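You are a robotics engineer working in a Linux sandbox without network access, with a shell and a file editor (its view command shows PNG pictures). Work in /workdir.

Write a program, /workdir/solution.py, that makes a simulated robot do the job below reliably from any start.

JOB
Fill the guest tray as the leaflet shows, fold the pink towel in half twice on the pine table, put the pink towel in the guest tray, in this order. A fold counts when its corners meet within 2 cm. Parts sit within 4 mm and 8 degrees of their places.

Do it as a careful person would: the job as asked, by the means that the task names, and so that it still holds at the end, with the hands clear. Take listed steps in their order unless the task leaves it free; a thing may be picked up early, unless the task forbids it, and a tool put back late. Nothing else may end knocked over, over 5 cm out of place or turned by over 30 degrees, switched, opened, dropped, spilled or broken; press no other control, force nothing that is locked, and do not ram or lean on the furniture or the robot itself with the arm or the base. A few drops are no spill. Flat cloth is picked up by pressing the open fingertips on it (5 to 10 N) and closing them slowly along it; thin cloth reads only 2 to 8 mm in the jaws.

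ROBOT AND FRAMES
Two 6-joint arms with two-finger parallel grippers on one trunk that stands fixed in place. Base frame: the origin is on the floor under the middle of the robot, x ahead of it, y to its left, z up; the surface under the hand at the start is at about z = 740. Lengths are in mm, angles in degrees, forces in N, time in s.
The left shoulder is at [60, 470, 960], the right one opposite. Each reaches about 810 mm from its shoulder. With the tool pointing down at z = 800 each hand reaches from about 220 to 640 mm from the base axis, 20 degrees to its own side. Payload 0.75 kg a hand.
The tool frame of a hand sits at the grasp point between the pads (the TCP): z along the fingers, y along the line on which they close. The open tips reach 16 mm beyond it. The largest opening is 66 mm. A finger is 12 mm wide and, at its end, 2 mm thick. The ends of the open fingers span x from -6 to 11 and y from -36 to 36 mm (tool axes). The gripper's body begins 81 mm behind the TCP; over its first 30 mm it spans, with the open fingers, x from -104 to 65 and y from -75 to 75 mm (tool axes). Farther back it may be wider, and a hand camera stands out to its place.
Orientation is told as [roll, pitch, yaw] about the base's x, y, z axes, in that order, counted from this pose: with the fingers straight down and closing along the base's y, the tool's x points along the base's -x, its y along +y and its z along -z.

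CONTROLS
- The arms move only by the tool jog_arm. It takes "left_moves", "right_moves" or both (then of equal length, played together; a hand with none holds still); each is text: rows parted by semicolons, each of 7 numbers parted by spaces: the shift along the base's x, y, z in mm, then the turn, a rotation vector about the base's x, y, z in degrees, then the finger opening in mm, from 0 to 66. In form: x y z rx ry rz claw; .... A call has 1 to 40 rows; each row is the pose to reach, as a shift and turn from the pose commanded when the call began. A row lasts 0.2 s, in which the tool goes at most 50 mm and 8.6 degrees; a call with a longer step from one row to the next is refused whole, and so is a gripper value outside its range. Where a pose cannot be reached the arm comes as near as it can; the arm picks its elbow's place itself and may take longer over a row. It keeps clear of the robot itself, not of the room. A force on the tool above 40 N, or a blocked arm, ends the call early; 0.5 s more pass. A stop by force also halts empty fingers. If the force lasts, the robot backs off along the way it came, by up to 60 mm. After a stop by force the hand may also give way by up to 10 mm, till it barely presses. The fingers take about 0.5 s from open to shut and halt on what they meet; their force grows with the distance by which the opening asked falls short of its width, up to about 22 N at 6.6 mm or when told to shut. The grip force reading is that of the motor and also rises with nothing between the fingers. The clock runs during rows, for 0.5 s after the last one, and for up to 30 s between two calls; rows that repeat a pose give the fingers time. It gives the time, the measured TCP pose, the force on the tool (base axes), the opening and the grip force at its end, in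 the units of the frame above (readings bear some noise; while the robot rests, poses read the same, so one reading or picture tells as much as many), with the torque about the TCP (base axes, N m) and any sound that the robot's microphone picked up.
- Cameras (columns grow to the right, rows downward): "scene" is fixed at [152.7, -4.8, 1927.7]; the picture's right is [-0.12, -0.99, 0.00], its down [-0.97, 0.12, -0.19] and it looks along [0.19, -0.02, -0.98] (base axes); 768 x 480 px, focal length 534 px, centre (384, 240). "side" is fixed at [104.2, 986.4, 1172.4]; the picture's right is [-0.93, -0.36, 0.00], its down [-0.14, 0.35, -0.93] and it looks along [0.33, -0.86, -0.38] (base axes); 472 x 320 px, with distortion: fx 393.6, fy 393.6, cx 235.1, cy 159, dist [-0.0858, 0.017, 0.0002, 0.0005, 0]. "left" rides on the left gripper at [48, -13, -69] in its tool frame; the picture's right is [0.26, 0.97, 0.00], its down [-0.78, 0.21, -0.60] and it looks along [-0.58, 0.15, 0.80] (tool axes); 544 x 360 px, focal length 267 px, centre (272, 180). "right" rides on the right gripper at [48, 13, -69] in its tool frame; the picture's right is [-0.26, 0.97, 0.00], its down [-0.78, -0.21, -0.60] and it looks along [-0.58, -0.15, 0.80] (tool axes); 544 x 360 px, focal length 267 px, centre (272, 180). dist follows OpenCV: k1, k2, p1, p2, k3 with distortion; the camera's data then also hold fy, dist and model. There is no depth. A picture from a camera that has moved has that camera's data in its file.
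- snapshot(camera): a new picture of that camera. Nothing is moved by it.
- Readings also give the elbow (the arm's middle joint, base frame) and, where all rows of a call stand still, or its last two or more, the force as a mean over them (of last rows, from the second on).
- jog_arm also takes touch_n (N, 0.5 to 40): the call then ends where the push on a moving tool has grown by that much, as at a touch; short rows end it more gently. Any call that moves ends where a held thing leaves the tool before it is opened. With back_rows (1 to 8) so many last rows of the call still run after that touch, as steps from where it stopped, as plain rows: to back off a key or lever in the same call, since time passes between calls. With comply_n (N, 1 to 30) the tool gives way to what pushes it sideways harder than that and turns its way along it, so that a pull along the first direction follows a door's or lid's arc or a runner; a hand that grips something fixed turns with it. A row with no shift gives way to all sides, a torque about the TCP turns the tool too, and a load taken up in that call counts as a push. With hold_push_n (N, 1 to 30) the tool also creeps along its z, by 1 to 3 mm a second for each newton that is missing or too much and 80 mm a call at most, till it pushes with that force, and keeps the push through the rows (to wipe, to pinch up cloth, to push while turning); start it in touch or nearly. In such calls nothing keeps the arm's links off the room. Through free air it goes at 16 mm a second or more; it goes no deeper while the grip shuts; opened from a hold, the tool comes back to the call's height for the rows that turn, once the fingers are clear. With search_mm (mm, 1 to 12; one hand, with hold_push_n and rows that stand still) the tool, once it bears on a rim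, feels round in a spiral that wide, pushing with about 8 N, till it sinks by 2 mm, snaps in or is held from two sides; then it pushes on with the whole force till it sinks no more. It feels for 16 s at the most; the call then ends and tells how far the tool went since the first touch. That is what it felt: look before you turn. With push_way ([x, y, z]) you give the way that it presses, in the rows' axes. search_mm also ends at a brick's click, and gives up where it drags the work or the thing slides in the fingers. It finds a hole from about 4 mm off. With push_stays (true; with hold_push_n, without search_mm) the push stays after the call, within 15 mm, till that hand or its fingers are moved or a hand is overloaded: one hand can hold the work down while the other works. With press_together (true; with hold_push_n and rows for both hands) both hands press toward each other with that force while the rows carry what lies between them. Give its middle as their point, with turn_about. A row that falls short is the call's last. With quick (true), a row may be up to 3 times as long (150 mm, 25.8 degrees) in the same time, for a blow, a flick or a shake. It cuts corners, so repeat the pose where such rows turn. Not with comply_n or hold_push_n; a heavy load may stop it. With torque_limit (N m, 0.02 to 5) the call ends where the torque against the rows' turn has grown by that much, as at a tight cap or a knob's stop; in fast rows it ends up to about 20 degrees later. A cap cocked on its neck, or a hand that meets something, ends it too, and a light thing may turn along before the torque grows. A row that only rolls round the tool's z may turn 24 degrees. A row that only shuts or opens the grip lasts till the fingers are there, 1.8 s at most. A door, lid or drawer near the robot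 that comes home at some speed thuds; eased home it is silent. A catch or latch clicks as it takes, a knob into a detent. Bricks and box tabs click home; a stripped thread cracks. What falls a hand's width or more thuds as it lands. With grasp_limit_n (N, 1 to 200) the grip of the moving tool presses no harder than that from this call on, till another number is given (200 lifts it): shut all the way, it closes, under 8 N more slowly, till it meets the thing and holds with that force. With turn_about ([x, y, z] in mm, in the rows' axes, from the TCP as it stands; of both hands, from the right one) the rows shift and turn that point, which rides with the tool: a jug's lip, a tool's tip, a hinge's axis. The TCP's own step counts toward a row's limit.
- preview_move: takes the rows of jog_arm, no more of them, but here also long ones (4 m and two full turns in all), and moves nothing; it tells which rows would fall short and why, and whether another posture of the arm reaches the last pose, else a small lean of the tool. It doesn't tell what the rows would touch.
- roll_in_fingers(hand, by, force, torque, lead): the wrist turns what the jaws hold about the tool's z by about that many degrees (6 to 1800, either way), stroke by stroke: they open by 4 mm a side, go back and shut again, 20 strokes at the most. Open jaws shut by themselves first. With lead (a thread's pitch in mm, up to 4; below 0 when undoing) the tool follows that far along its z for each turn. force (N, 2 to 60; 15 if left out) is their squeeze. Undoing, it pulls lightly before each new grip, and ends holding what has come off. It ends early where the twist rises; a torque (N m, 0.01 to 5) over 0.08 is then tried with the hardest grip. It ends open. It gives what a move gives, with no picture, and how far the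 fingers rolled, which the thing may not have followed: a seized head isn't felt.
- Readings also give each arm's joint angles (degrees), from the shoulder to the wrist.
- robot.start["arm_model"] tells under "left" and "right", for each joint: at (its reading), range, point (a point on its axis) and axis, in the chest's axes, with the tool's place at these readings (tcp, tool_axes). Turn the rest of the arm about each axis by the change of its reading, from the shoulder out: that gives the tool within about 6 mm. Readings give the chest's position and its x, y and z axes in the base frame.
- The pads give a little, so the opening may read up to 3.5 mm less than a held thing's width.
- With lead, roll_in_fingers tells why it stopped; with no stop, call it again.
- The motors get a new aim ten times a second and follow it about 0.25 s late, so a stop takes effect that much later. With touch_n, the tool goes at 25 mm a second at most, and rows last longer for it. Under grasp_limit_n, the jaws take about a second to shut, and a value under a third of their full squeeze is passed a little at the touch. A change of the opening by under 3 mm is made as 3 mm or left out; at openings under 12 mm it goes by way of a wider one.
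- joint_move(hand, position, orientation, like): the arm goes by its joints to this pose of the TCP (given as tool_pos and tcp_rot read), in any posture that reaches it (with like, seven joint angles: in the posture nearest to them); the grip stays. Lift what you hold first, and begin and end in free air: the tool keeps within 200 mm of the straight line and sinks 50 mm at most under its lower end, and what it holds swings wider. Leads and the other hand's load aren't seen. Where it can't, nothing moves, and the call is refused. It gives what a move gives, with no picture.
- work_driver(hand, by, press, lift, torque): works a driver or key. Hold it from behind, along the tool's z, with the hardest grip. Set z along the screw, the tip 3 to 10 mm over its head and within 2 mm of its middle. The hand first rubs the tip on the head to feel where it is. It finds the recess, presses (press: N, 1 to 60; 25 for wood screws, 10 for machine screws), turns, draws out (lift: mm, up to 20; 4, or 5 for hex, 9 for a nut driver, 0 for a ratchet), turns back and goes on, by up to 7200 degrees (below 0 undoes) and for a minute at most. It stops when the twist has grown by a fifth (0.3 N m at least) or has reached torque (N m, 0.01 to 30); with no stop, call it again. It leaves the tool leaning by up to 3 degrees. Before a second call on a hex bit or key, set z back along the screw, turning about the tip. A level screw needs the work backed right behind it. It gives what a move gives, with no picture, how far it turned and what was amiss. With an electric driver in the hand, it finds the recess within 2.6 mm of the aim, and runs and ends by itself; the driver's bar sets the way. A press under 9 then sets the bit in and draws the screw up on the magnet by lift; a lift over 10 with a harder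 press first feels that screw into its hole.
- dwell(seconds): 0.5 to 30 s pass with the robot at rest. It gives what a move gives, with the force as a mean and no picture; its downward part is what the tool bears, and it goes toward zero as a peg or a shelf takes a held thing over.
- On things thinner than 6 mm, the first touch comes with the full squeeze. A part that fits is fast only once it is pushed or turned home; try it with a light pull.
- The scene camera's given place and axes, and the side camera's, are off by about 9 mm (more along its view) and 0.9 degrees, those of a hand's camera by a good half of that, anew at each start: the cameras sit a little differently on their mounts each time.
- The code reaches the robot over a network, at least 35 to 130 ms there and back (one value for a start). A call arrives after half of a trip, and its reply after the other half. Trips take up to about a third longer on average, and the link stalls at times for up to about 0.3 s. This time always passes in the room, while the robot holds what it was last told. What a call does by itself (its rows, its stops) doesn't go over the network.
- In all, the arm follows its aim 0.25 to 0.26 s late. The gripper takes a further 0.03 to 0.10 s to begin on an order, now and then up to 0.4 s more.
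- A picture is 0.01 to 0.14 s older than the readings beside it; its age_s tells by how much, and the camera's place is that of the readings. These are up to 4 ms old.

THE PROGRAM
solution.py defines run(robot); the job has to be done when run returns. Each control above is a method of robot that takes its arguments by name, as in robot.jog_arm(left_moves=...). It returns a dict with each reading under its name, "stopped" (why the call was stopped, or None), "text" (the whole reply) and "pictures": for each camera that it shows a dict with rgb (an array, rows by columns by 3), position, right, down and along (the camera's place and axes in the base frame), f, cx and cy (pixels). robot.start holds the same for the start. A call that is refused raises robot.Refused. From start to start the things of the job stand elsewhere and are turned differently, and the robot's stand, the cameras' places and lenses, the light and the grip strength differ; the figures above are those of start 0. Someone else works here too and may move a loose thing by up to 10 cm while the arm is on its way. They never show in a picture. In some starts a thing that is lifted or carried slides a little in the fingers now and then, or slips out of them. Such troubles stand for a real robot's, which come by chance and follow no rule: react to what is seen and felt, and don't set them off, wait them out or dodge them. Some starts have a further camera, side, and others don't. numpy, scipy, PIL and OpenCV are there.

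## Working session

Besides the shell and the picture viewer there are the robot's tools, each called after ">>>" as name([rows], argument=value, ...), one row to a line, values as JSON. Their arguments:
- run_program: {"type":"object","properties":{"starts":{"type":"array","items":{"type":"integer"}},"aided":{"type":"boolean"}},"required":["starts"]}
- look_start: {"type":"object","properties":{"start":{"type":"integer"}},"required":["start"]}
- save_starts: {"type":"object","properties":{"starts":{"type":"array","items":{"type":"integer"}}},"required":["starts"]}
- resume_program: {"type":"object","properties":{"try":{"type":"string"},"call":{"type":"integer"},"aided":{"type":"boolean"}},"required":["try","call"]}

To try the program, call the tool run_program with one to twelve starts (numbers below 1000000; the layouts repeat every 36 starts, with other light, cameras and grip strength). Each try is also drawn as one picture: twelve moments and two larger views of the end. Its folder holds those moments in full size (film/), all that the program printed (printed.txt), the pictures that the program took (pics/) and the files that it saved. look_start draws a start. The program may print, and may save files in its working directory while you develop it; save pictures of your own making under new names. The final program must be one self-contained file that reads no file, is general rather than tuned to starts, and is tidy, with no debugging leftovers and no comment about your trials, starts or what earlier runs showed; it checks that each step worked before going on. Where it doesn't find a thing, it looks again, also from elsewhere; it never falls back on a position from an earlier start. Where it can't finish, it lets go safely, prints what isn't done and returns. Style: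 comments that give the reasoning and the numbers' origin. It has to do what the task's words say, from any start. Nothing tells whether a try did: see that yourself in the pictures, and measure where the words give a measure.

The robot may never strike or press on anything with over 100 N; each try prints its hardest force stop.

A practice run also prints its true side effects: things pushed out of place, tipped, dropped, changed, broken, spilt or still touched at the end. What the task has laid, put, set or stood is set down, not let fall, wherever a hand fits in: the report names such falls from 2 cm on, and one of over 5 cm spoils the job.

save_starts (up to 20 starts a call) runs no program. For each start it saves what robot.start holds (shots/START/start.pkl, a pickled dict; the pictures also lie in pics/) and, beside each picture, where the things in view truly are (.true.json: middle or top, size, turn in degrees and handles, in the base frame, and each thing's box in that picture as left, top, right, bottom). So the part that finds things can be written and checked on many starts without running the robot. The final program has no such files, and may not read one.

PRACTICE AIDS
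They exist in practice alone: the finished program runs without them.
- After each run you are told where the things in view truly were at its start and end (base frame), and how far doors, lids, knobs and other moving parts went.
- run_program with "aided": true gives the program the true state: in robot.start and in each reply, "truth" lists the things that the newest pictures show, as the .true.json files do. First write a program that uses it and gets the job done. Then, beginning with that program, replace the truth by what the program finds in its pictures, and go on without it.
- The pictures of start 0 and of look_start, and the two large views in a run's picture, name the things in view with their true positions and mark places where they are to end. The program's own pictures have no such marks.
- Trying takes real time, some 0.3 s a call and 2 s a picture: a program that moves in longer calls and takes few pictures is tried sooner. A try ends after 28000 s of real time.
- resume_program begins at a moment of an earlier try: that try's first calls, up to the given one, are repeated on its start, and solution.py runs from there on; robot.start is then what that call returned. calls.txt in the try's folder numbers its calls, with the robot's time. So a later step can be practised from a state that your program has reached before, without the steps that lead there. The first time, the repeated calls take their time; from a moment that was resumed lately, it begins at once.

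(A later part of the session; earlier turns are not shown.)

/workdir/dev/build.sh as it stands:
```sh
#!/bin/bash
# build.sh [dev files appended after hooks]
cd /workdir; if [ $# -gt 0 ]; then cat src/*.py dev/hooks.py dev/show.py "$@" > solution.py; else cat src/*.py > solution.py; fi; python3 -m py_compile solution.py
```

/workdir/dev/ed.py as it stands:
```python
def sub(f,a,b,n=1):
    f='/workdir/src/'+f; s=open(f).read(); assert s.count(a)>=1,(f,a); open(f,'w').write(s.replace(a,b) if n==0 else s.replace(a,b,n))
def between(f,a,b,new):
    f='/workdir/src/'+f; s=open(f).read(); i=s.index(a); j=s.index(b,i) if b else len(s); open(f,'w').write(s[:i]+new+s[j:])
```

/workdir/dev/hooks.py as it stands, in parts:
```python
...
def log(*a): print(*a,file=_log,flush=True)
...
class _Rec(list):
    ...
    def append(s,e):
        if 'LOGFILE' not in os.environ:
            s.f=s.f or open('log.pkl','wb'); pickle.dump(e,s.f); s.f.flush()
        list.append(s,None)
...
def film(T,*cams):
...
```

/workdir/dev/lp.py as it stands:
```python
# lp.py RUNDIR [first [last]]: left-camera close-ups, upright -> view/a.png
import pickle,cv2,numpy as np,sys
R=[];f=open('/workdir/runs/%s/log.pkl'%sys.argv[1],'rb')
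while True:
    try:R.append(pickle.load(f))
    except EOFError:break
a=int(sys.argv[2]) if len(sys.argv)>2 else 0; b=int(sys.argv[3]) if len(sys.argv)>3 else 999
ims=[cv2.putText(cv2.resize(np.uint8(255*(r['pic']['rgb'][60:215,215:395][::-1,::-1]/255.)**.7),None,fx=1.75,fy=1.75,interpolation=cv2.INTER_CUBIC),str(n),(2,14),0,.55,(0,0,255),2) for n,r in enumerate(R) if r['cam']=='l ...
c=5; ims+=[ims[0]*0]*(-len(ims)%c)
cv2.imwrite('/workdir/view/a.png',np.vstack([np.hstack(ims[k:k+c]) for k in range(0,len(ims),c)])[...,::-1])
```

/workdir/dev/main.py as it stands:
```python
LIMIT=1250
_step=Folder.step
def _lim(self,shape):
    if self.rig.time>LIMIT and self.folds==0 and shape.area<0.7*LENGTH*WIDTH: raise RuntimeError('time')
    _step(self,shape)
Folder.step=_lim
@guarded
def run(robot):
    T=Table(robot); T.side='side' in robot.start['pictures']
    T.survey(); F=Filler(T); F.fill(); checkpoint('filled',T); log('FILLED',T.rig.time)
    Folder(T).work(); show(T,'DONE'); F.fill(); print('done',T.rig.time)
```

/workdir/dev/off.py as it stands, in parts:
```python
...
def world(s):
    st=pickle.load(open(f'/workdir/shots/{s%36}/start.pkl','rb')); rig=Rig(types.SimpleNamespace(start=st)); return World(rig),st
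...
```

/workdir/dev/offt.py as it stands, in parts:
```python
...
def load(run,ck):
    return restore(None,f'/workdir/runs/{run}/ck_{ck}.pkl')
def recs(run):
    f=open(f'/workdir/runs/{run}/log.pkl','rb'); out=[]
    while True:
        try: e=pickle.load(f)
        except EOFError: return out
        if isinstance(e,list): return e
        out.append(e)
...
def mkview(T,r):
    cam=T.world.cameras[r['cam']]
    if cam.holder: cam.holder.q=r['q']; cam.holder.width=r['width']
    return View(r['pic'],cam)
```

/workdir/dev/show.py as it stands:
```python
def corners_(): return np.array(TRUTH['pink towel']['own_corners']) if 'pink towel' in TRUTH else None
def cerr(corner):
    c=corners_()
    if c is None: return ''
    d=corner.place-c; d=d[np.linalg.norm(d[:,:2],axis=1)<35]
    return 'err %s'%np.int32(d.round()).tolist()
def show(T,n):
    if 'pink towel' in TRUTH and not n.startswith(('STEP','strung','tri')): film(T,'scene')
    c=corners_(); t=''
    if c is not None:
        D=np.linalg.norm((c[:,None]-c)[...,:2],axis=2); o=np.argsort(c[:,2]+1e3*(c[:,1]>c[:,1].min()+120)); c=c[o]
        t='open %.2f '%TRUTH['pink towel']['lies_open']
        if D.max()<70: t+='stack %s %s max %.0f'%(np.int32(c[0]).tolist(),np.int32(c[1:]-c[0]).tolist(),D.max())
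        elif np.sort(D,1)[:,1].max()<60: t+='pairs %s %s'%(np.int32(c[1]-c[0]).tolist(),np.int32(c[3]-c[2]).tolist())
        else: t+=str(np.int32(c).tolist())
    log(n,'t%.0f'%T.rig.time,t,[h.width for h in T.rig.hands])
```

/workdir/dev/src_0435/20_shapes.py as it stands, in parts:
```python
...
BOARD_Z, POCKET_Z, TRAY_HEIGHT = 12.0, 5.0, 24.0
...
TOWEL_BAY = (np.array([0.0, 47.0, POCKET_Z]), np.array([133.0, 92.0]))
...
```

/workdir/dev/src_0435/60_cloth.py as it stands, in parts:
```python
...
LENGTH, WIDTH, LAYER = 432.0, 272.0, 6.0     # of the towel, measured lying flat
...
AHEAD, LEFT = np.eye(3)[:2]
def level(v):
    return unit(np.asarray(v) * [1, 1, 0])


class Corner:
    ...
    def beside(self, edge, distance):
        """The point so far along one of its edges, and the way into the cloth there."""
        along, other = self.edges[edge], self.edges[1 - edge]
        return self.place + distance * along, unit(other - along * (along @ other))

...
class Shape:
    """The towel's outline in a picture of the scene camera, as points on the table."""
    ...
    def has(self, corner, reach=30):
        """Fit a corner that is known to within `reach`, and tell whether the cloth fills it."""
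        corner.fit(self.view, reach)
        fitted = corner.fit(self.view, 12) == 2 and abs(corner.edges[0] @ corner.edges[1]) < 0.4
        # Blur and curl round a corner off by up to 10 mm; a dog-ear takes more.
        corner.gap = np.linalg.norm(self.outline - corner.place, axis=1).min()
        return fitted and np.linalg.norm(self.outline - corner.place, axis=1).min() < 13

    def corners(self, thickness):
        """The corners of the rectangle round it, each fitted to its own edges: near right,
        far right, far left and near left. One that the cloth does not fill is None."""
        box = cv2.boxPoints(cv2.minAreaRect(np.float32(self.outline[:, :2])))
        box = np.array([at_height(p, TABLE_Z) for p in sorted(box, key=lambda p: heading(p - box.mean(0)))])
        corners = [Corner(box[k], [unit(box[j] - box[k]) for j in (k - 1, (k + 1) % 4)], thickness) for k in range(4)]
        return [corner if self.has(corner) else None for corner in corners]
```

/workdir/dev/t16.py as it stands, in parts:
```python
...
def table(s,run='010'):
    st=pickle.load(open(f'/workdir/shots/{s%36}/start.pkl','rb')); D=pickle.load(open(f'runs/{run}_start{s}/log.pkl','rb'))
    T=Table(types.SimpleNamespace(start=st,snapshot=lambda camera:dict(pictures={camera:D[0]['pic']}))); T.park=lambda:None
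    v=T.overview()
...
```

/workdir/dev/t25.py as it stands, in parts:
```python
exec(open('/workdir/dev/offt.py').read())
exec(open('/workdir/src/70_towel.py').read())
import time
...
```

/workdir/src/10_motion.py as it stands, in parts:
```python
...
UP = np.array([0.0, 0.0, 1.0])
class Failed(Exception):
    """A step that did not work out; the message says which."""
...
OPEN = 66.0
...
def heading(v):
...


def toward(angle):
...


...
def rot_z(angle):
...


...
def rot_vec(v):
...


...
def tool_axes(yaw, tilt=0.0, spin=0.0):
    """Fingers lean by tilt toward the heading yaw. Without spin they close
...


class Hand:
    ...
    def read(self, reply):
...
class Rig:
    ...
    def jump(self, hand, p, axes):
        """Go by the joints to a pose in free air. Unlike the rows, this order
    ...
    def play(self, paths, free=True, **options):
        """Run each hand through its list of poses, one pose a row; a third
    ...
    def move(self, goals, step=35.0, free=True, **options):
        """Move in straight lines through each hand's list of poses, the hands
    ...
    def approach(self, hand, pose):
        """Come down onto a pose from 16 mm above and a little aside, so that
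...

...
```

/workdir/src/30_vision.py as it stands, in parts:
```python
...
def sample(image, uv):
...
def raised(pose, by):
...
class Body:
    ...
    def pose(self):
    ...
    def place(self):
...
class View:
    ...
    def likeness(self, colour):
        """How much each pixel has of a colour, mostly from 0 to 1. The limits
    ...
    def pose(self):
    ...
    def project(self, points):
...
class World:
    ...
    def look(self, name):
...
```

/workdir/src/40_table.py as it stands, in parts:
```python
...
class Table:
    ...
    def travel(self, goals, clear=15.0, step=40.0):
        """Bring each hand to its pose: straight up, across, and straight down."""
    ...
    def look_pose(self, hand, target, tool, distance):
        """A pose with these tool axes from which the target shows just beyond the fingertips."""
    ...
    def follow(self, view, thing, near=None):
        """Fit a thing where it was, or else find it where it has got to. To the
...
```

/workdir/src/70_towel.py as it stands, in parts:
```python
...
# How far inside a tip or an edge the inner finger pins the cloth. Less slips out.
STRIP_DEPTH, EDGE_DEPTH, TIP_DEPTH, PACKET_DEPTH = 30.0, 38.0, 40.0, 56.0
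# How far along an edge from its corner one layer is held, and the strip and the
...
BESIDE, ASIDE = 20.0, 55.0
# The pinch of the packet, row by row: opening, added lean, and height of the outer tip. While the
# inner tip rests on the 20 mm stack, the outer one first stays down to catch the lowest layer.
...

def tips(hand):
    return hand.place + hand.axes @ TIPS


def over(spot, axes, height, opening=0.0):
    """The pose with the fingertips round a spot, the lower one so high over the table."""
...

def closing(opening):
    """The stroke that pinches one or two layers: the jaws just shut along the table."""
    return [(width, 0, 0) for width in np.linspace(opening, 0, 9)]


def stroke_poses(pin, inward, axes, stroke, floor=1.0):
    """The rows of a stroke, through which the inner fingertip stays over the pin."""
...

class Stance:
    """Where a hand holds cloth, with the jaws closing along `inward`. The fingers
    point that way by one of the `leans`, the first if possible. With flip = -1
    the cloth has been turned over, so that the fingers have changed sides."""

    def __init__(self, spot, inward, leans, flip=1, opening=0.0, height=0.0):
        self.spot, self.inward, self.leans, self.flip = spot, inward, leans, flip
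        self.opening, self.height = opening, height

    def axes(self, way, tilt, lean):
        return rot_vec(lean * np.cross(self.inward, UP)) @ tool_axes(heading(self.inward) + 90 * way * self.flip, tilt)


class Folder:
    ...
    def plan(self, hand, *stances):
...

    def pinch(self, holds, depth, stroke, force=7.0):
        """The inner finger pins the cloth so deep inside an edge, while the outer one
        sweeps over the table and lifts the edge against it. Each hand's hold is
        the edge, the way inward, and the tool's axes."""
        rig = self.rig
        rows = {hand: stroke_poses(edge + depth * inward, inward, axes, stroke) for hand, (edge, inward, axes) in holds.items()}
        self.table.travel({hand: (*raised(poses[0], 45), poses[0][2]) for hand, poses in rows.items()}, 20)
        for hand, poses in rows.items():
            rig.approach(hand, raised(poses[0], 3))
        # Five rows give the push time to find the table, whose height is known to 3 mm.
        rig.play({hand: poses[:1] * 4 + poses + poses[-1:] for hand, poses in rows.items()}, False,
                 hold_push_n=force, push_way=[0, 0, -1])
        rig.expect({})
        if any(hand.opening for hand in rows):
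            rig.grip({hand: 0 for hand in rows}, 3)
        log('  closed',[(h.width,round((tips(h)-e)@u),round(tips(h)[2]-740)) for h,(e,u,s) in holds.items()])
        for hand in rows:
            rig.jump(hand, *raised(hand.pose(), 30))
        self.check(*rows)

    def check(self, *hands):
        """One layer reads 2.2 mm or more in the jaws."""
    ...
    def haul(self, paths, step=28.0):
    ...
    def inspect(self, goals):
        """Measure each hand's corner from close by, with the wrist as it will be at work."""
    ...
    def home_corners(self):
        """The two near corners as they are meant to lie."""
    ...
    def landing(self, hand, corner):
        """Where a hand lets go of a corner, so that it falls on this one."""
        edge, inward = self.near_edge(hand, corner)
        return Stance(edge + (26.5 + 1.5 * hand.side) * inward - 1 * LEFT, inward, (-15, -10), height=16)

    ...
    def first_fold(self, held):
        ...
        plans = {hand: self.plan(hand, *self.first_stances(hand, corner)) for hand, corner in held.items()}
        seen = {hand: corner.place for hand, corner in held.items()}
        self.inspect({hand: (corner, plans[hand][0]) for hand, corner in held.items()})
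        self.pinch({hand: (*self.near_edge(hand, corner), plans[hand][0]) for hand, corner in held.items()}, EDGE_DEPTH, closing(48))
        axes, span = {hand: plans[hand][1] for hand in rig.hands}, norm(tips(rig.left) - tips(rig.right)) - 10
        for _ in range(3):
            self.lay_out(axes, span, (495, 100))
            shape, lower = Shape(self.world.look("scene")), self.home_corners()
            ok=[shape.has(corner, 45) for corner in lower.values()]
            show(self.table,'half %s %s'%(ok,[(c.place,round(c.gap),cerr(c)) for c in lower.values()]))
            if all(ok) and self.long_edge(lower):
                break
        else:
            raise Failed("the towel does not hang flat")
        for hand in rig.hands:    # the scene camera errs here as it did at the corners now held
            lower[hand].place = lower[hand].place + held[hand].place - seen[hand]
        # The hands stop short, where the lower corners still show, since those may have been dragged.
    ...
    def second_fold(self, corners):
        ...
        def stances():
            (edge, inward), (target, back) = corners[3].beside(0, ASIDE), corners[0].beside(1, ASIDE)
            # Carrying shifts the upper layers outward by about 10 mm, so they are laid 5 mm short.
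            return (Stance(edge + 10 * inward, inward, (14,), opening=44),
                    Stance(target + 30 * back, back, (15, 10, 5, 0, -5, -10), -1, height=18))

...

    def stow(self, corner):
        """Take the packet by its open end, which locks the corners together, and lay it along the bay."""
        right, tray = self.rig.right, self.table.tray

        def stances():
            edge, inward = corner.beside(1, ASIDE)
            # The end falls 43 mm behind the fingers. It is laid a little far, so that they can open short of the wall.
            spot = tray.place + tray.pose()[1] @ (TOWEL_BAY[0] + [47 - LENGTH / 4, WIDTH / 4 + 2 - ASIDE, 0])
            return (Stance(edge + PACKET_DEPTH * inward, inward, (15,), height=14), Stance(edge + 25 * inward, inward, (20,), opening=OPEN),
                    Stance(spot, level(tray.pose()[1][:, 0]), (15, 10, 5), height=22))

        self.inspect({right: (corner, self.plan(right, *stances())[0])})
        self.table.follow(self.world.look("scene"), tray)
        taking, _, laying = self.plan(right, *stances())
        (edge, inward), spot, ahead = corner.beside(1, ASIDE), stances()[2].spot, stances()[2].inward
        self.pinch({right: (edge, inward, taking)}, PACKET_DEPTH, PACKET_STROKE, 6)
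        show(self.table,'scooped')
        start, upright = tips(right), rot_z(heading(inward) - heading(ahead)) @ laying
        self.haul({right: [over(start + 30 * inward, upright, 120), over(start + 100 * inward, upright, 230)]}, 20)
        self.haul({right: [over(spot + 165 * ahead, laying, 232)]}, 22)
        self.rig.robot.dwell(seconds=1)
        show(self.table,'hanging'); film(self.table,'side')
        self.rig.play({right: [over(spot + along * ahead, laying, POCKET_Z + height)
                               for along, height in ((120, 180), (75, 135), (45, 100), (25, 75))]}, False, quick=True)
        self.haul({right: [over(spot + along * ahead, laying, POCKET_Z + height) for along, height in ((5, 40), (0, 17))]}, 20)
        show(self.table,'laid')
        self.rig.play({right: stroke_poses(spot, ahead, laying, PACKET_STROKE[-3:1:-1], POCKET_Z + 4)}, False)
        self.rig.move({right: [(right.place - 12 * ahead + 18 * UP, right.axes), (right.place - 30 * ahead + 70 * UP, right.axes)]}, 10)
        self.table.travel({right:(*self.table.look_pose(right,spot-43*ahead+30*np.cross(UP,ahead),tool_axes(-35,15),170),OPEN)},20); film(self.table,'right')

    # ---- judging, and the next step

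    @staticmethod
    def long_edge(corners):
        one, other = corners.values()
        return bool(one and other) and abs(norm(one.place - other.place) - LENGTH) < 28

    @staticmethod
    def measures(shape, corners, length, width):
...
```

View /workdir/view/a.png

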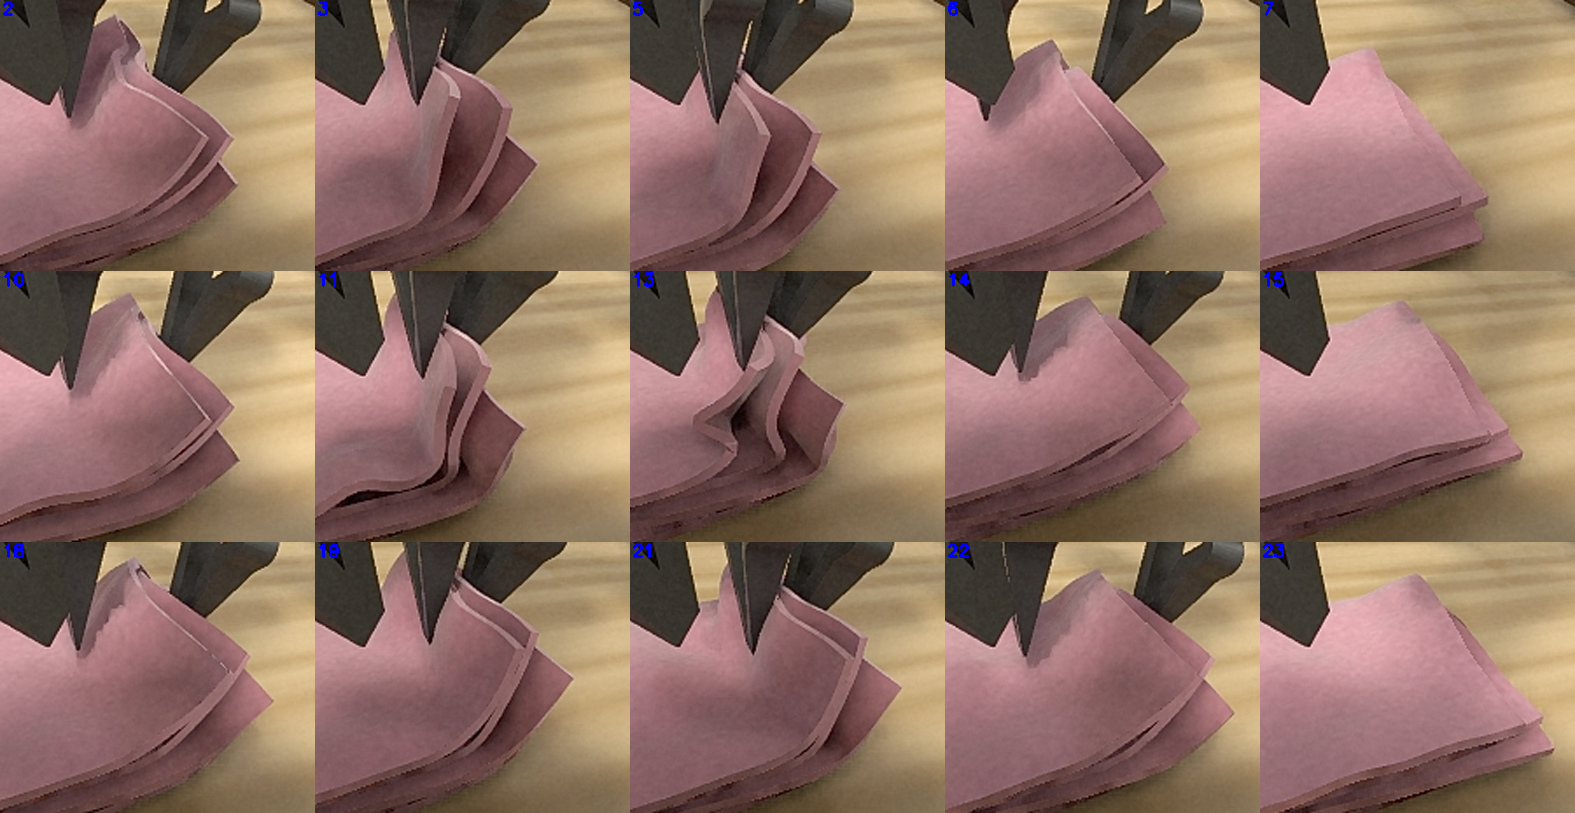

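```bash
cd /workdir; python3 dev/ts.py 052 31 | cut -c1-260 | head -60; cat dev/sp.py
```

```text
== 31 filled 428
#84 f0 a0.27 [-,-,-,7] 7.6 s329 4.9 s459 4.9 Tl[340 227]T 6.7
#88 f0 a0.70 [6,-,9,4] i2 i2 4.1/6.5 halfFT halfFT halfFT !the towel does not hang flat
#97 f0 a0.61 [4,4,-,2] 4.1 s292 4.3 s467 7.4 Tr[369 182]F Tr[370 191]F !the towel has not opened
#102 f0 a0.64 [-,-,-,-] 3.8 s455 8.3 Tl[425  19]Fr[386 232]T 5.4
#105 f0 a0.77 [4,3,4,-] 6.1 s408 5.2 s473 5.8 Tr[370 233]T 5.2
#109 f0 a1.03 [5,4,5,4] i2 i2 4.7/2.7 halfFT halfFT halfFT !the towel does not hang flat
#118 f0 a0.60 [4,4,-,6] 3.6 s442 2.7 s484 5.8 Tl[385 181]T 6.3
#122 f0 a0.83 [4,1,7,2] i2 i2 4.1/4.1 halfFT halfFT halfFT !the towel does not hang flat
#131 f0 a0.62 [6,1,-,2] 4.0 s463 5.0 Tl[425  34]Fr[391 248]T 5.2
#134 f0 a0.81 [5,3,11,3] i2 i2 4.3/3.6 halfFT halfFT halfFT !the towel does not hang flat CRASH
# sp.py RUNDIR [first] : scene crops round the towel -> view/a.png
import pickle,cv2,numpy as np,sys
R=[];f=open('/workdir/runs/%s/log.pkl'%sys.argv[1],'rb')
while True:
    try:R.append(pickle.load(f))
    except EOFError:break
ims=[]
for n,r in enumerate(R):
    if r['cam']=='scene' and n>=int((sys.argv[2:]+[0])[0]):
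        t=[t for t in r['truth'] or [] if t['name']=='pink towel']
        if not t: continue
        p=r['pic']; d=np.array(t[0]['centre'])-p['position']; u,v=(int(c+p['f']*(d@np.array(p[k]))/(d@np.array(p['along']))) for c,k in((p['cx'],'right'),(p['cy'],'down')))
        im=np.pad(p['rgb'],((90,90),(90,90),(0,0)))[v:v+180,u:u+180]
        ims.append(cv2.putText(cv2.resize(im,None,fx=1.5,fy=1.5,interpolation=cv2.INTER_CUBIC),str(n),(2,12),0,.45,(0,0,255)))
c=6; ims+=[ims[0]*0]*(-len(ims)%c if len(ims)>c else 0)
cv2.imwrite('/workdir/view/a.png',np.vstack([np.hstack(ims[k:k+c]) for k in range(0,len(ims),c)])[...,::-1])
```

```bash
cd /workdir; grep -e "^half" -e "STEP" runs/052_start31/log.txt | cut -c1-420 | sed -n '2,5p;9,12p'; grep -n "LOOK" runs/052_start31/log.txt | sed -n '1p;$p'; python3 dev/sp.py 052_start31 109
```

```text
STEP folds 0 area 0.70 [6, None, 9, 4] t537 open 0.69 [[442, -41, 747], [536, -11, 749], [334, 380, 743], [507, 419, 748]] [43.7, 44.1]
half [np.False_, np.True_] [(array([329.8,  -8. , 740. ]), 35, 'err [[-1, -3, -3]]'), (array([329.3, 425.8, 740. ]), 4, 'err [[-1, -5, -3]]')] t563 open 0.69 [[331, -5, 743], [501, 9, 838], [330, 431, 743], [497, 418, 842]] [5.0, 4.0]
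half [np.False_, np.True_] [(array([325.2,  -8. , 740. ]), 33, 'err [[-2, -5, -3]]'), (array([326.1, 428.5, 740. ]), 3, 'err [[-1, -4, -3]]')] t573 open 0.68 [[327, -3, 743], [497, 9, 836], [327, 433, 743], [497, 421, 843]] [5.0, 4.0]
half [np.False_, np.True_] [(array([326.7,  -8. , 740. ]), 34, 'err [[-1, -6, -3]]'), (array([328.3, 429.2, 740. ]), 3, 'err [[-1, -5, -3]]')] t584 open 0.69 [[328, -2, 743], [496, 8, 832], [329, 434, 743], [498, 417, 842]] [5.0, 4.0]
STEP folds 0 area 1.03 [5, 4, 5, 4] t900 open 1.00 [[330, -15, 743], [600, 2, 743], [297, 415, 744], [562, 428, 752]] [43.7, 44.3]
half [np.False_, np.True_] [(array([325.3,  -8. , 740. ]), 40, 'err [[-4, 0, -5]]'), (array([324.7, 423.3, 740. ]), 4, 'err [[-1, -4, -3]]')] t926 open 0.71 [[329, -8, 745], [498, 11, 850], [326, 427, 743], [505, 417, 858]] [2.5, 4.3]
half [np.False_, np.True_] [(array([325.8,  -8. , 740. ]), 36, 'err [[-3, 4, -5]]'), (array([319.3, 420.4, 740. ]), 4, 'err [[-1, -5, -3]]')] t936 open 0.71 [[329, -12, 745], [498, 13, 848], [320, 425, 743], [505, 415, 857]] [2.5, 4.3]
half [np.False_, np.True_] [(array([330.5,  -8. , 740. ]), 45, 'err [[-4, 5, -5]]'), (array([318.4, 419. , 740. ]), 3, 'err [[-2, -4, -3]]')] t946 open 0.70 [[334, -13, 745], [497, 14, 854], [320, 423, 743], [504, 417, 858]] [2.7, 4.3]
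1:LOOK 0 scene t=5.4 call 4
581:LOOK 143 scene t=1283.4 call 741
```

View /workdir/view/a.png

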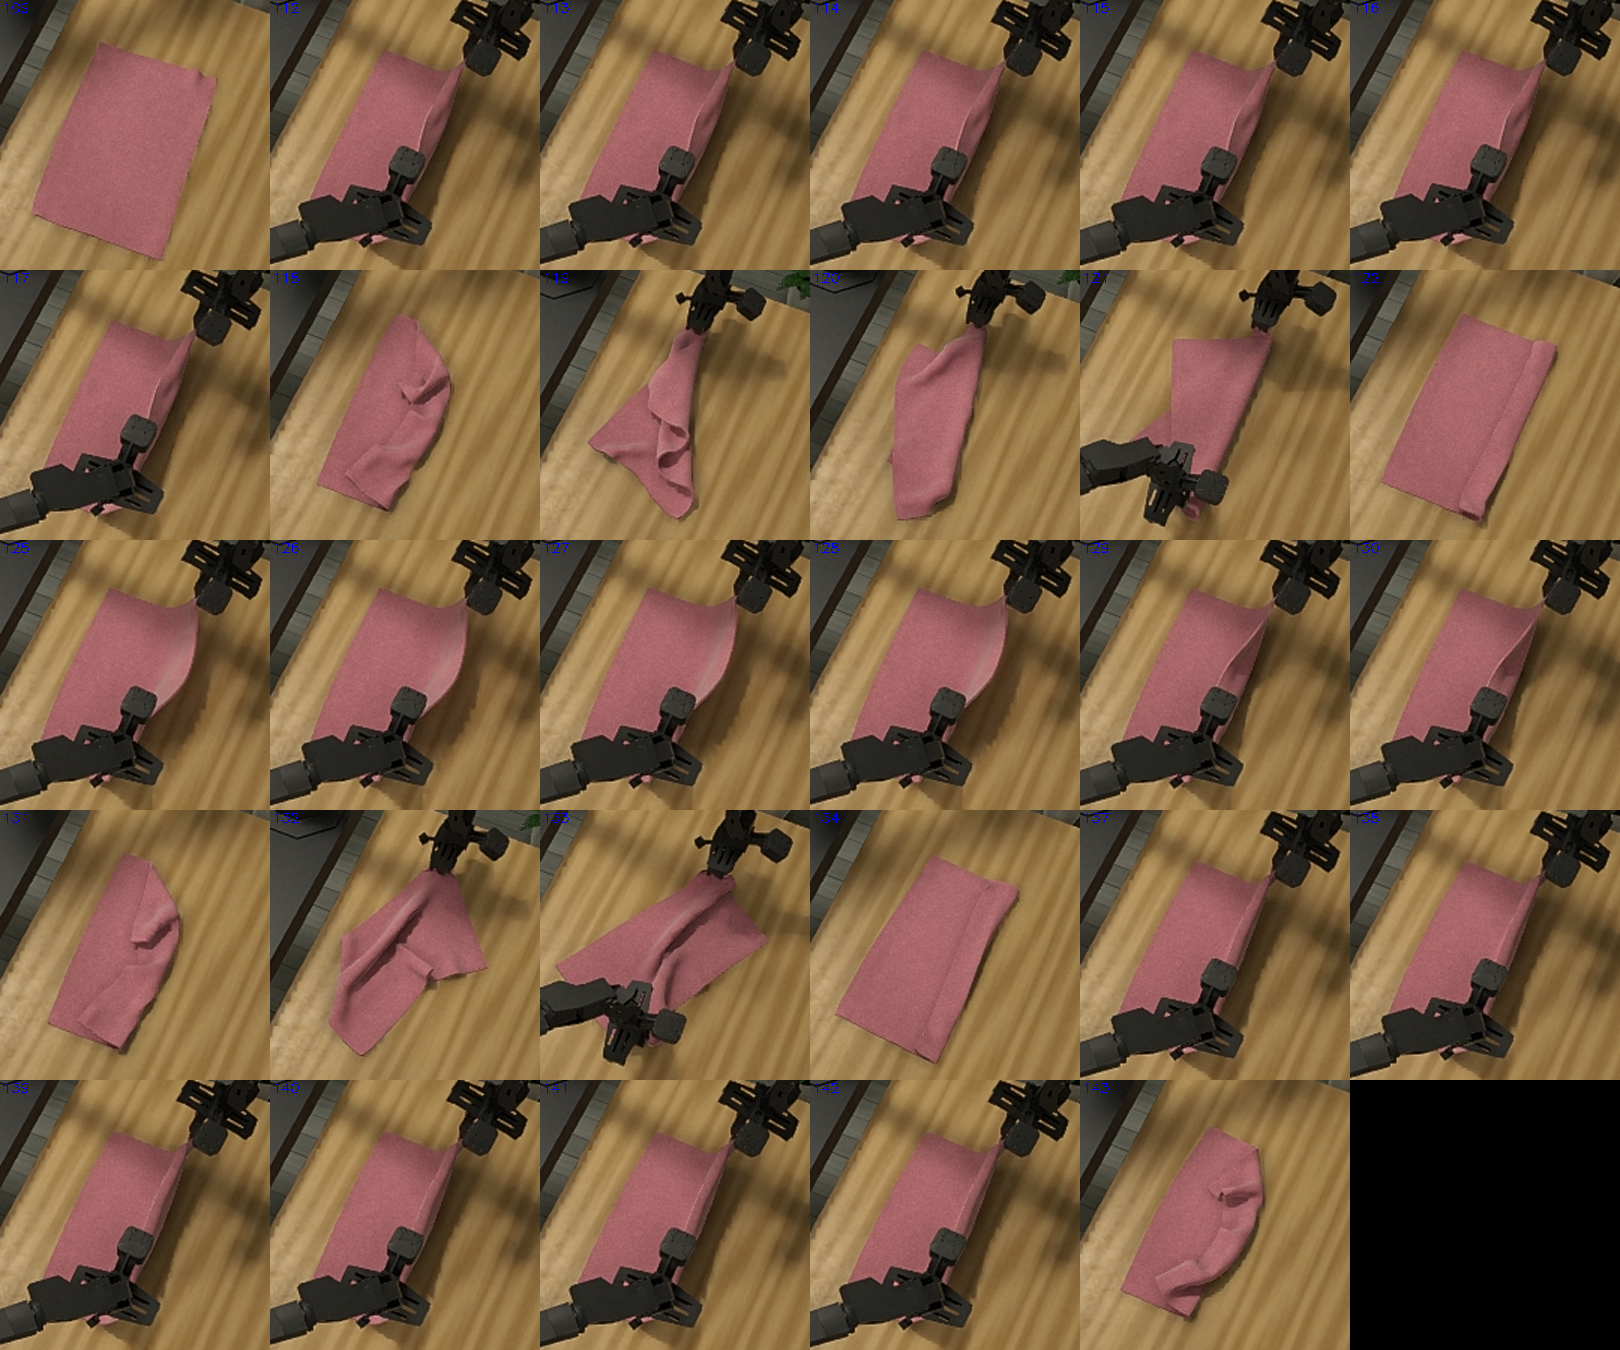

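```bash
cd /workdir; grep -h -e "hover" runs/052_start*/log.txt | cut -c1-100; grep -B3 "hover right" runs/052_start1/log.txt | grep LOOK; grep -B3 "hover right" runs/052_start10/log.txt | grep LOOK; grep -h "^half" runs/052_start*/log.txt | cut -c1-170 | grep -v "True_, np.True" | head -20
```

```text
  hover right 2 [-2.9  1.3  0. ] err [[2, 5, -3]]
  hover left 2 [-0.2 -0.5  0. ] err [[-5, 0, -3]]
  hover right 1 [-1.3 -0.   0. ] err [[0, 1, -5]]
  hover left 2 [0.6 0.6 0. ] err [[-1, 0, -4]]
  hover right 2 [-3.6 -1.7  0. ] err [[-1, 2, -4]]
  hover left 1 [-3.6 -0.2  0. ] err [[-4, 2, -7]]
  hover right 1 [-0. -0.  0.] err [[-2, 3, -6]]
  hover left 2 [-2.5  0.7  0. ] err [[-7, 4, -4]]
  hover right 2 [0.  1.7 0. ] err [[5, 4, -8]]
  hover left 2 [-2.8 -0.6  0. ] err [[3, 0, -3]]
  hover right 2 [-1.3  1.3  0. ] err [[-2, 1, -8]]
  hover left 2 [-2.6 -1.3  0. ] err [[0, -2, -7]]
  hover right 1 [1.  0.1 0. ] err [[-4, 0, -3]]
  hover left 2 [-4.5 -3.5  0. ] err [[-5, 5, -3]]
  hover right 2 [-0.6 -0.2  0. ] err [[8, 1, -8]]
  hover left 2 [-1.5  0.5  0. ] err [[4, -1, -3]]
  hover right 2 [-0.7  2.2  0. ] err [[0, 0, -3]]
  hover left 2 [-1.9  0.4  0. ] err [[0, -1, -10]]
  hover right 2 [-0.9  1.9  0. ] err [[-6, -2, -7]]
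  hover left 2 [-0.6  1.1  0. ] err [[-5, -1, -3]]
  hover right 2 [-1.   1.7  0. ] err [[-5, 1, -6]]
  hover left 2 [-0.4 -0.9  0. ] err [[-4, -1, -4]]
LOOK 93 right t=590.0 call 405
LOOK 122 right t=755.5 call 525
half [np.False_, np.True_] [(array([329.8,  -8. , 740. ]), 35, 'err [[-1, -3, -3]]'), (array([329.3, 425.8, 740. ]), 4, 'err [[-1, -5, -3]]')] t563 open 0.69 [[331, -5, 7
half [np.False_, np.True_] [(array([325.2,  -8. , 740. ]), 33, 'err [[-2, -5, -3]]'), (array([326.1, 428.5, 740. ]), 3, 'err [[-1, -4, -3]]')] t573 open 0.68 [[327, -3, 7
half [np.False_, np.True_] [(array([326.7,  -8. , 740. ]), 34, 'err [[-1, -6, -3]]'), (array([328.3, 429.2, 740. ]), 3, 'err [[-1, -5, -3]]')] t584 open 0.69 [[328, -2, 7
half [np.False_, np.True_] [(array([325.3,  -8. , 740. ]), 40, 'err [[-4, 0, -5]]'), (array([324.7, 423.3, 740. ]), 4, 'err [[-1, -4, -3]]')] t926 open 0.71 [[329, -8, 74
half [np.False_, np.True_] [(array([325.8,  -8. , 740. ]), 36, 'err [[-3, 4, -5]]'), (array([319.3, 420.4, 740. ]), 4, 'err [[-1, -5, -3]]')] t936 open 0.71 [[329, -12, 7
half [np.False_, np.True_] [(array([330.5,  -8. , 740. ]), 45, 'err [[-4, 5, -5]]'), (array([318.4, 419. , 740. ]), 3, 'err [[-2, -4, -3]]')] t946 open 0.70 [[334, -13, 7
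half [np.False_, np.True_] [(array([326.5,  -8. , 740. ]), 36, 'err [[-5, 0, -7]]'), (array([311.1, 421.2, 740. ]), 3, 'err [[-1, -5, -3]]')] t1103 open 0.76 [[331, -8, 7
half [np.False_, np.True_] [(array([328.5,  -8. , 740. ]), 34, 'err [[-4, 4, -8]]'), (array([309. , 417.7, 740. ]), 3, 'err [[-2, -5, -3]]')] t1113 open 0.74 [[333, -12, 
half [np.False_, np.True_] [(array([333.3,  -8. , 740. ]), 39, 'err [[-3, -1, -8]]'), (array([318.4, 423.6, 740. ]), 3, 'err [[-2, -4, -3]]')] t1123 open 0.70 [[336, -7, 
half [np.False_, np.True_] [(array([325.,  -8., 740.]), 33, 'err [[-2, -4, -6]]'), (array([327.5, 426.6, 740. ]), 4, 'err [[-1, 0, -3]]')] t1247 open 0.69 [[327, -4, 746]
half [np.False_, np.True_] [(array([336.2,  -8. , 740. ]), 45, 'err [[-4, -2, -5]]'), (array([330.9, 424.6, 740. ]), 4, 'err [[-1, 0, -3]]')] t1257 open 0.67 [[340, -6, 7
half [np.False_, np.True_] [(array([326.2,  -8. , 740. ]), 34, 'err [[-2, -5, -5]]'), (array([332.5, 427.7, 740. ]), 5, 'err [[0, 0, -3]]')] t1267 open 0.67 [[328, -3, 74
```

```bash
cd /workdir; python3 - <<'E'
import pickle,cv2,numpy as np,glob,re
ims=[]
for s in (1,4,10,19,22,33):
    d='runs/052_start%d'%s; L=open(d+'/log.txt').read().split('\n')
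    i=max(k for k,l in enumerate(L) if l.startswith('  hover right')); n=int(L[i-1].split()[1])
    R=[];f=open(d+'/log.pkl','rb')
    for k in range(n+2): r=pickle.load(f); R.append(r if k>=n else None)
    ims.append(np.vstack([cv2.resize(R[k]['pic']['rgb'],None,fx=.48,fy=.48) for k in (n,n+1)]))
cv2.imwrite('view/a.png',np.hstack(ims)[...,::-1])
E
python3 - <<'E'
import pickle,numpy as np
for s in range(36):
    st=pickle.load(open('/workdir/shots/%d/start.pkl'%s,'rb')); print(s,np.int32(st['pictures']['scene']['position']).tolist(),end='; ')
E
```

```text
0 [152, -4, 1927]; 1 [253, -237, 1892]; 2 [210, -35, 1827]; 3 [712, -174, 1945]; 4 [87, -38, 1849]; 5 [530, -81, 1850]; 6 [154, 18, 1847]; 7 [113, 13, 1881]; 8 [494, 128, 1835]; 9 [243, -319, 1799]; 10 [247, 175, 1869]; 11 [-18, 151, 1827]; 12 [482, -21, 1912]; 13 [-112, -63, 2299]; 14 [241, 45, 1815]; 15 [-127, -37, 2192]; 16 [671, -316, 1855]; 17 [432, 178, 2240]; 18 [-20, 90, 2164]; 19 [112, -52, 1840]; 20 [114, -83, 1795]; 21 [160, -125, 1907]; 22 [121, 39, 1897]; 23 [204, -31, 1828]; 24 [152, 462, 2147]; 25 [216, 3, 1923]; 26 [203, 40, 1862]; 27 [204, -79, 2251]; 28 [-64, 197, 2262]; 29 [143, 280, 1952]; 30 [72, 6, 1858]; 31 [538, -370, 1811]; 32 [161, -130, 1890]; 33 [505, -100, 1866]; 34 [73, -77, 1761]; 35 [38, -445, 2195]; 
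```

View /workdir/view/a.png

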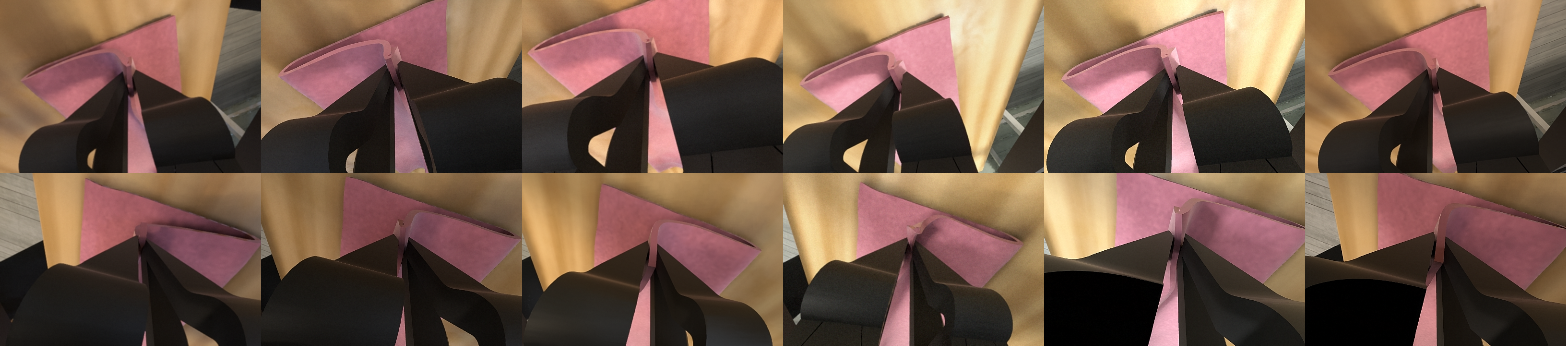

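```bash
cd /workdir; cp -r src dev/src_0540; python3 - <<'E'
exec(open('/workdir/dev/ed.py').read())
f='70_towel.py'
sub(f,"STRIP_DEPTH, EDGE_DEPTH, TIP_DEPTH, PACKET_DEPTH = 30.0, 38.0, 40.0, 56.0","STRIP_DEPTH, EDGE_DEPTH, TIP_DEPTH = 30.0, 38.0, 40.0")
between(f,"# The pinch of the packet, row by row","def tips(hand)",'''# The pinch of the packet, row by row: how far inside the lowest layer's edge and how high the outer
# fingertip is, the added lean, and the opening. An edge clings to the tip that pushes it, and pushed along
# the table it would crumple. So the tip goes the way of a page being turned, toward the waiting inner finger.
PAGE_TURN = ((-18, 0, 11, 66), (-5, -1, 9, 63), (6, 0, 9, 60), (9, 11, 5, 56), (14, 22, 0, 50), (21, 29, 0, 42),
             (28, 32, 0, 32), (33, 32, 0, 22), (37, 32, 0, 12), (39, 32, 0, 4), (39, 32, 0, 0), (39, 32, 0, 0))
PAGE_DEPTH, PAGE_HEIGHT = PAGE_TURN[-1][:2]


''')
between(f,"def closing(opening):","class Stance:",'''def leant(axes, inward, lean):
    """These tool axes, with the fingers pointing so much more inward."""
    return rot_vec(lean * np.cross(inward, UP)) @ axes


def page_turn(edge, inward, axes, floor):
    """The poses of PAGE_TURN at an edge that lies so high over the table."""
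    poses = []
    for depth, height, lean, opening in PAGE_TURN:
        tool = leant(axes, inward, lean)
        middle = edge + (depth + abs(tool[:, 1] @ inward) * opening / 2) * inward
        poses.append((*over(middle, tool, floor + height, opening), opening))
    return poses


''')
sub(f,"return rot_vec(lean * np.cross(self.inward, UP)) @ tool_axes(heading(self.inward) + 90 * way * self.flip, tilt)","return leant(tool_axes(heading(self.inward) + 90 * way * self.flip, tilt), self.inward, lean)")
sub(f,"def pinch(self, holds, depth, stroke, force=7.0):","def pinch(self, holds, depth, opening, force=7.0):")
sub(f,"        rows = {hand: stroke_poses(edge + depth * inward, inward, axes, stroke) for hand, (edge, inward, axes) in holds.items()}\n",
"""        rows = {hand: [(*over(edge + (depth - abs(axes[:, 1] @ inward) * width / 2) * inward, axes, 1, width), width)
                       for width in np.linspace(opening, 0, 9)] for hand, (edge, inward, axes) in holds.items()}
""")
s=open('/workdir/src/'+f).read()
import re
s=re.sub(r'closing\((\d+)\)',r'\1',s); open('/workdir/src/'+f,'w').write(s)
sub(f,"return Stance(edge + (26.5 + 1.5 * hand.side) * inward - 1 * LEFT,","return Stance(edge + 31 * inward - 5 * LEFT,")
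sub(f,"            # Carrying shifts the upper layers outward by about 10 mm, so they are laid 5 mm short.\n","")
sub(f,"Stance(target + 30 * back,","Stance(target + 22 * back,")
sub(f,"ok=[shape.has(corner, 45) for corner in lower.values()]","ok=[shape.has(corner, 45) or shape.hides(corner) for corner in lower.values()]")
between(f,"    def stow(self, corner):","    # ---- judging",'''    def turn_up(self, hand, edge, inward, axes):
        """Get all four layers of the packet's open end between the fingers."""
        rig, first = self.rig, page_turn(edge, inward, axes, 0)[0]
        self.table.travel({hand: (*raised(first, 45), OPEN)}, 20)
        rig.approach(hand, raised(first, 3))
        # The tip has to meet the lowest layer, 6 mm thick, so the table is felt first.
        rig.play({hand: [first] * 5}, False, hold_push_n=3, push_way=[0, 0, -1])
        poses = page_turn(edge, inward, axes, hand.place[2] - first[0][2])
        rig.jump(hand, *raised(poses[0], 20))
        rig.approach(hand, raised(poses[0], 1))
        rig.play({hand: poses[1:]}, False)
        log('  closed',[(hand.width,round((tips(hand)-edge)@inward),round(tips(hand)[2]-740))],'floor %.1f'%(poses[0][0][2]-first[0][2]))
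        self.check(hand)
        if hand.width < 7.0:                 # each layer reads about 2 mm
            self.turn_down(hand, poses, inward)
            raise Failed("a layer of the towel has slipped out")

    def turn_down(self, hand, poses, inward):
        """Go back through these poses of the page turn, till the end lies, and draw the hand off."""
        self.rig.play({hand: poses[:3:-1]}, False)
        self.rig.move({hand: [(hand.place - back * inward + up * UP, hand.axes) for back, up in ((18, 6), (30, 60))]}, 12, free=False)

    def stow(self, corner):
        """Take the packet by its open end, which locks the corners together, and lay it along the bay."""
        right, tray = self.rig.right, self.table.tray

        def stances():
            edge, inward = corner.beside(1, ASIDE)
            spot = tray.place + tray.pose()[1] @ (TOWEL_BAY[0] + [PAGE_DEPTH - LENGTH / 4, WIDTH / 4 + 2 - ASIDE, 0])
            return (Stance(edge + PAGE_DEPTH * inward, inward, (15,), height=PAGE_HEIGHT), Stance(edge + 25 * inward, inward, (22,), opening=OPEN),
                    Stance(spot, level(tray.pose()[1][:, 0]), (15, 10, 5), height=PAGE_HEIGHT))

        self.inspect({right: (corner, self.plan(right, *stances())[0])})
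        # From aslant, the lowest layer's edge shows under the others.
        self.inspect({right: (corner, leant(self.plan(right, *stances())[0], stances()[0].inward, 30))})
        self.table.follow(self.world.look("scene"), tray)
        taking, _, laying = self.plan(right, *stances())
        (edge, inward), spot, ahead = corner.beside(1, ASIDE), stances()[2].spot, stances()[2].inward
        self.turn_up(right, edge + 5 * self.mishaps * inward, inward, taking)
        show(self.table,'scooped')
        start, upright = tips(right), rot_z(heading(inward) - heading(ahead)) @ laying
        self.haul({right: [over(start + 30 * inward, upright, 120), over(start + 100 * inward, upright, 245)]}, 20)
        self.haul({right: [over(spot + 165 * ahead, laying, 250)]}, 22)
        self.rig.robot.dwell(seconds=1)
        show(self.table,'hanging'); film(self.table,'side')
        low = POCKET_Z + PAGE_HEIGHT
        self.rig.play({right: [over(spot + along * ahead, laying, low + height)
                               for along, height in ((120, 163), (75, 118), (45, 83), (25, 58))]}, False, quick=True)
        self.haul({right: [over(spot + along * ahead, laying, low + height) for along, height in ((5, 20), (0, 0))]}, 20)
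        show(self.table,'laid')
        self.turn_down(right, page_turn(spot - PAGE_DEPTH * ahead, ahead, laying, POCKET_Z + 1), ahead)
        self.table.travel({right:(*self.table.look_pose(right,spot-43*ahead+30*np.cross(UP,ahead),tool_axes(-35,15),170),OPEN)},20); film(self.table,'right')

''')
sub('60_cloth.py',"    def corners(self, thickness):",'''    def hides(self, corner):
        """Whether an arm is in the way of seeing this corner."""
        around = corner.place + np.array([15 * toward(angle) for angle in range(0, 360, 30)])
        return sample(self.view.likeness("robot"), self.view.project(around)).mean() > 0.25

    def corners(self, thickness):''')
E
cat dev/ed.py; grep -n "def raised" -A3 src/*.py; grep -n "def likeness" -A32 src/30_vision.py; grep -n "TOWEL_BAY" src/20_shapes.py
```

```text
def sub(f,a,b,n=1):
    f='/workdir/src/'+f; s=open(f).read(); assert s.count(a)>=1,(f,a); open(f,'w').write(s.replace(a,b) if n==0 else s.replace(a,b,n))
def between(f,a,b,new):
    f='/workdir/src/'+f; s=open(f).read(); i=s.index(a); j=s.index(b,i) if b else len(s); open(f,'w').write(s[:i]+new+s[j:])
src/30_vision.py:40:def raised(pose, by):
src/30_vision.py-41-    return pose[0] + by * UP, pose[1]
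src/30_vision.py-42-
src/30_vision.py-43-
109:    def likeness(self, colour):
110-        """How much each pixel has of a colour, mostly from 0 to 1. The limits
111-        lie between the clusters that the things form in (red, blue, light)."""
112-        if colour not in self.maps:
113-            red, blue, light = self.red, self.blue, self.light
114-            self.maps[colour] = np.float32({
115-                "dark": lambda: -1.5 * np.exp(light),
116-                "brown": lambda: ramp(light, -0.3, -0.6) * ramp(red, -0.1, 0.0) * ramp(blue, 0.6, 0.45),
117-                "white": lambda: ramp(blue - red, 0.05, 0.45) * ramp(red, 0.06, -0.04) * ramp(red, -0.55, -0.35)
118-                * ramp(light, -0.9, -0.55),
119-                "yellow": lambda: ramp(blue, -0.05, -0.35) * ramp(red + 0.15 * blue, 0.08, -0.02),
120-                "orange": lambda: ramp(red - blue, 0.1, 0.5) * ramp(red, -0.04, 0.04) * ramp(blue, 0.05, -0.05)
121-                * ramp(light, -1.5, -1.0),
122-                "teal": lambda: ramp(red, -0.2, -0.7) * ramp(blue, 0.0, 0.2),
123-                "purple": lambda: ramp(blue - 0.7 * np.abs(red - 0.08), 0.3, 0.7),
124-                "pink": lambda: ramp(blue, 0.05, 0.3) * ramp(red, -0.05, 0.07) * ramp(blue - 0.7 * red, 0.62, 0.5)
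125-                * ramp(light + 2 * blue + red, 0.15, 0.5),
126-                "robot": lambda: (light < -0.7) & (red < 0.03) & (red > -0.45) & (blue > 0.1) & (blue < 0.6),
127-                "wood": lambda: (np.abs(red) < 0.12) & (np.abs(blue - 0.02) < 0.16) & (light > -0.7),
128-            }[colour]())
129-        return self.maps[colour]
130-
131-    def sharpen(self, uv, normals):
132-        """A likeness puts an edge up to 2 px toward its darker side. This is the
133-        way from there, along the normal, to where the plain colours change."""
134-        line, way = np.arange(-2, 2.01, 0.5), np.zeros(len(uv))
135-        for _ in range(3):
136-            at = uv[:, None] + (way[:, None] + line)[..., None] * normals[:, None]
137-            change = np.diff(np.stack([sample(plane, at) for plane in self.planes], -1), axis=1)
138-            weight = np.maximum(np.einsum("ijk,ik->ij", change, change.sum(1)), 1e-3) ** 2
139-            way = np.clip(way + weight @ (line[1:] - 0.25) / weight.sum(1), -2, 2)
140-        return way
141-
60:TOWEL_BAY = (np.array([0.0, 47.0, POCKET_Z]), np.array([133.0, 92.0]))
```

```bash
cd /workdir; cat dev/offt.py | head -30; dev/build.sh dev/main.py
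```

```text
import os,sys,pickle,types
os.environ['LOGFILE']='/dev/stdout'
import glob
src=''.join(open(f).read() for f in sorted(glob.glob('/workdir/src/*.py')))+open('/workdir/dev/hooks.py').read()
exec(compile(src,'built','exec'),globals())
def load(run,ck):
    return restore(None,f'/workdir/runs/{run}/ck_{ck}.pkl')
def recs(run):
    f=open(f'/workdir/runs/{run}/log.pkl','rb'); out=[]
    while True:
        try: e=pickle.load(f)
        except EOFError: return out
        if isinstance(e,list): return e
        out.append(e)
def tc(r):
    t=[t for t in r['truth'] or [] if t['name']=='pink towel']
    return np.array(t[0]['own_corners']) if t else None
def mkview(T,r):
    cam=T.world.cameras[r['cam']]
    if cam.holder: cam.holder.q=r['q']; cam.holder.width=r['width']
    return View(r['pic'],cam)
```

```bash
cd /workdir; cat > dev/t34.py <<'E'
exec(open('/workdir/dev/offt.py').read())
import re
for s in (31,1,8,33):
    run='052_start%d'%s; F=load(run,[os.path.basename(p)[3:-4] for p in glob.glob('/workdir/runs/%s/ck_flat*'%run)][0]); R=recs(run); L=open('/workdir/runs/%s/log.txt'%run).read().split('\n')
    for i,l in enumerate(L):
        if l.startswith('half'):
            n=int([x for x in L[:i] if x.startswith('LOOK')][-1].split()[1]); sh=Shape(mkview(F.table,R[n]))
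            print(s,n,[(bool(sh.has(c,45)),bool(sh.hides(c))) for c in F.home_corners().values()])
E
python3 dev/t34.py
```

```text
31 91 [(False, True), (True, False)]
31 93 [(False, True), (True, False)]
31 95 [(False, True), (True, False)]
31 112 [(False, True), (True, False)]
31 114 [(False, True), (True, False)]
31 116 [(False, True), (True, False)]
31 125 [(False, True), (True, False)]
31 127 [(False, True), (True, False)]
31 129 [(False, True), (True, False)]
31 137 [(False, True), (True, False)]
31 139 [(False, True), (True, False)]
31 141 [(False, True), (True, False)]
1 91 [(True, False), (True, False)]
8 104 [(True, False), (True, False)]
33 144 [(True, False), (True, False)]
```

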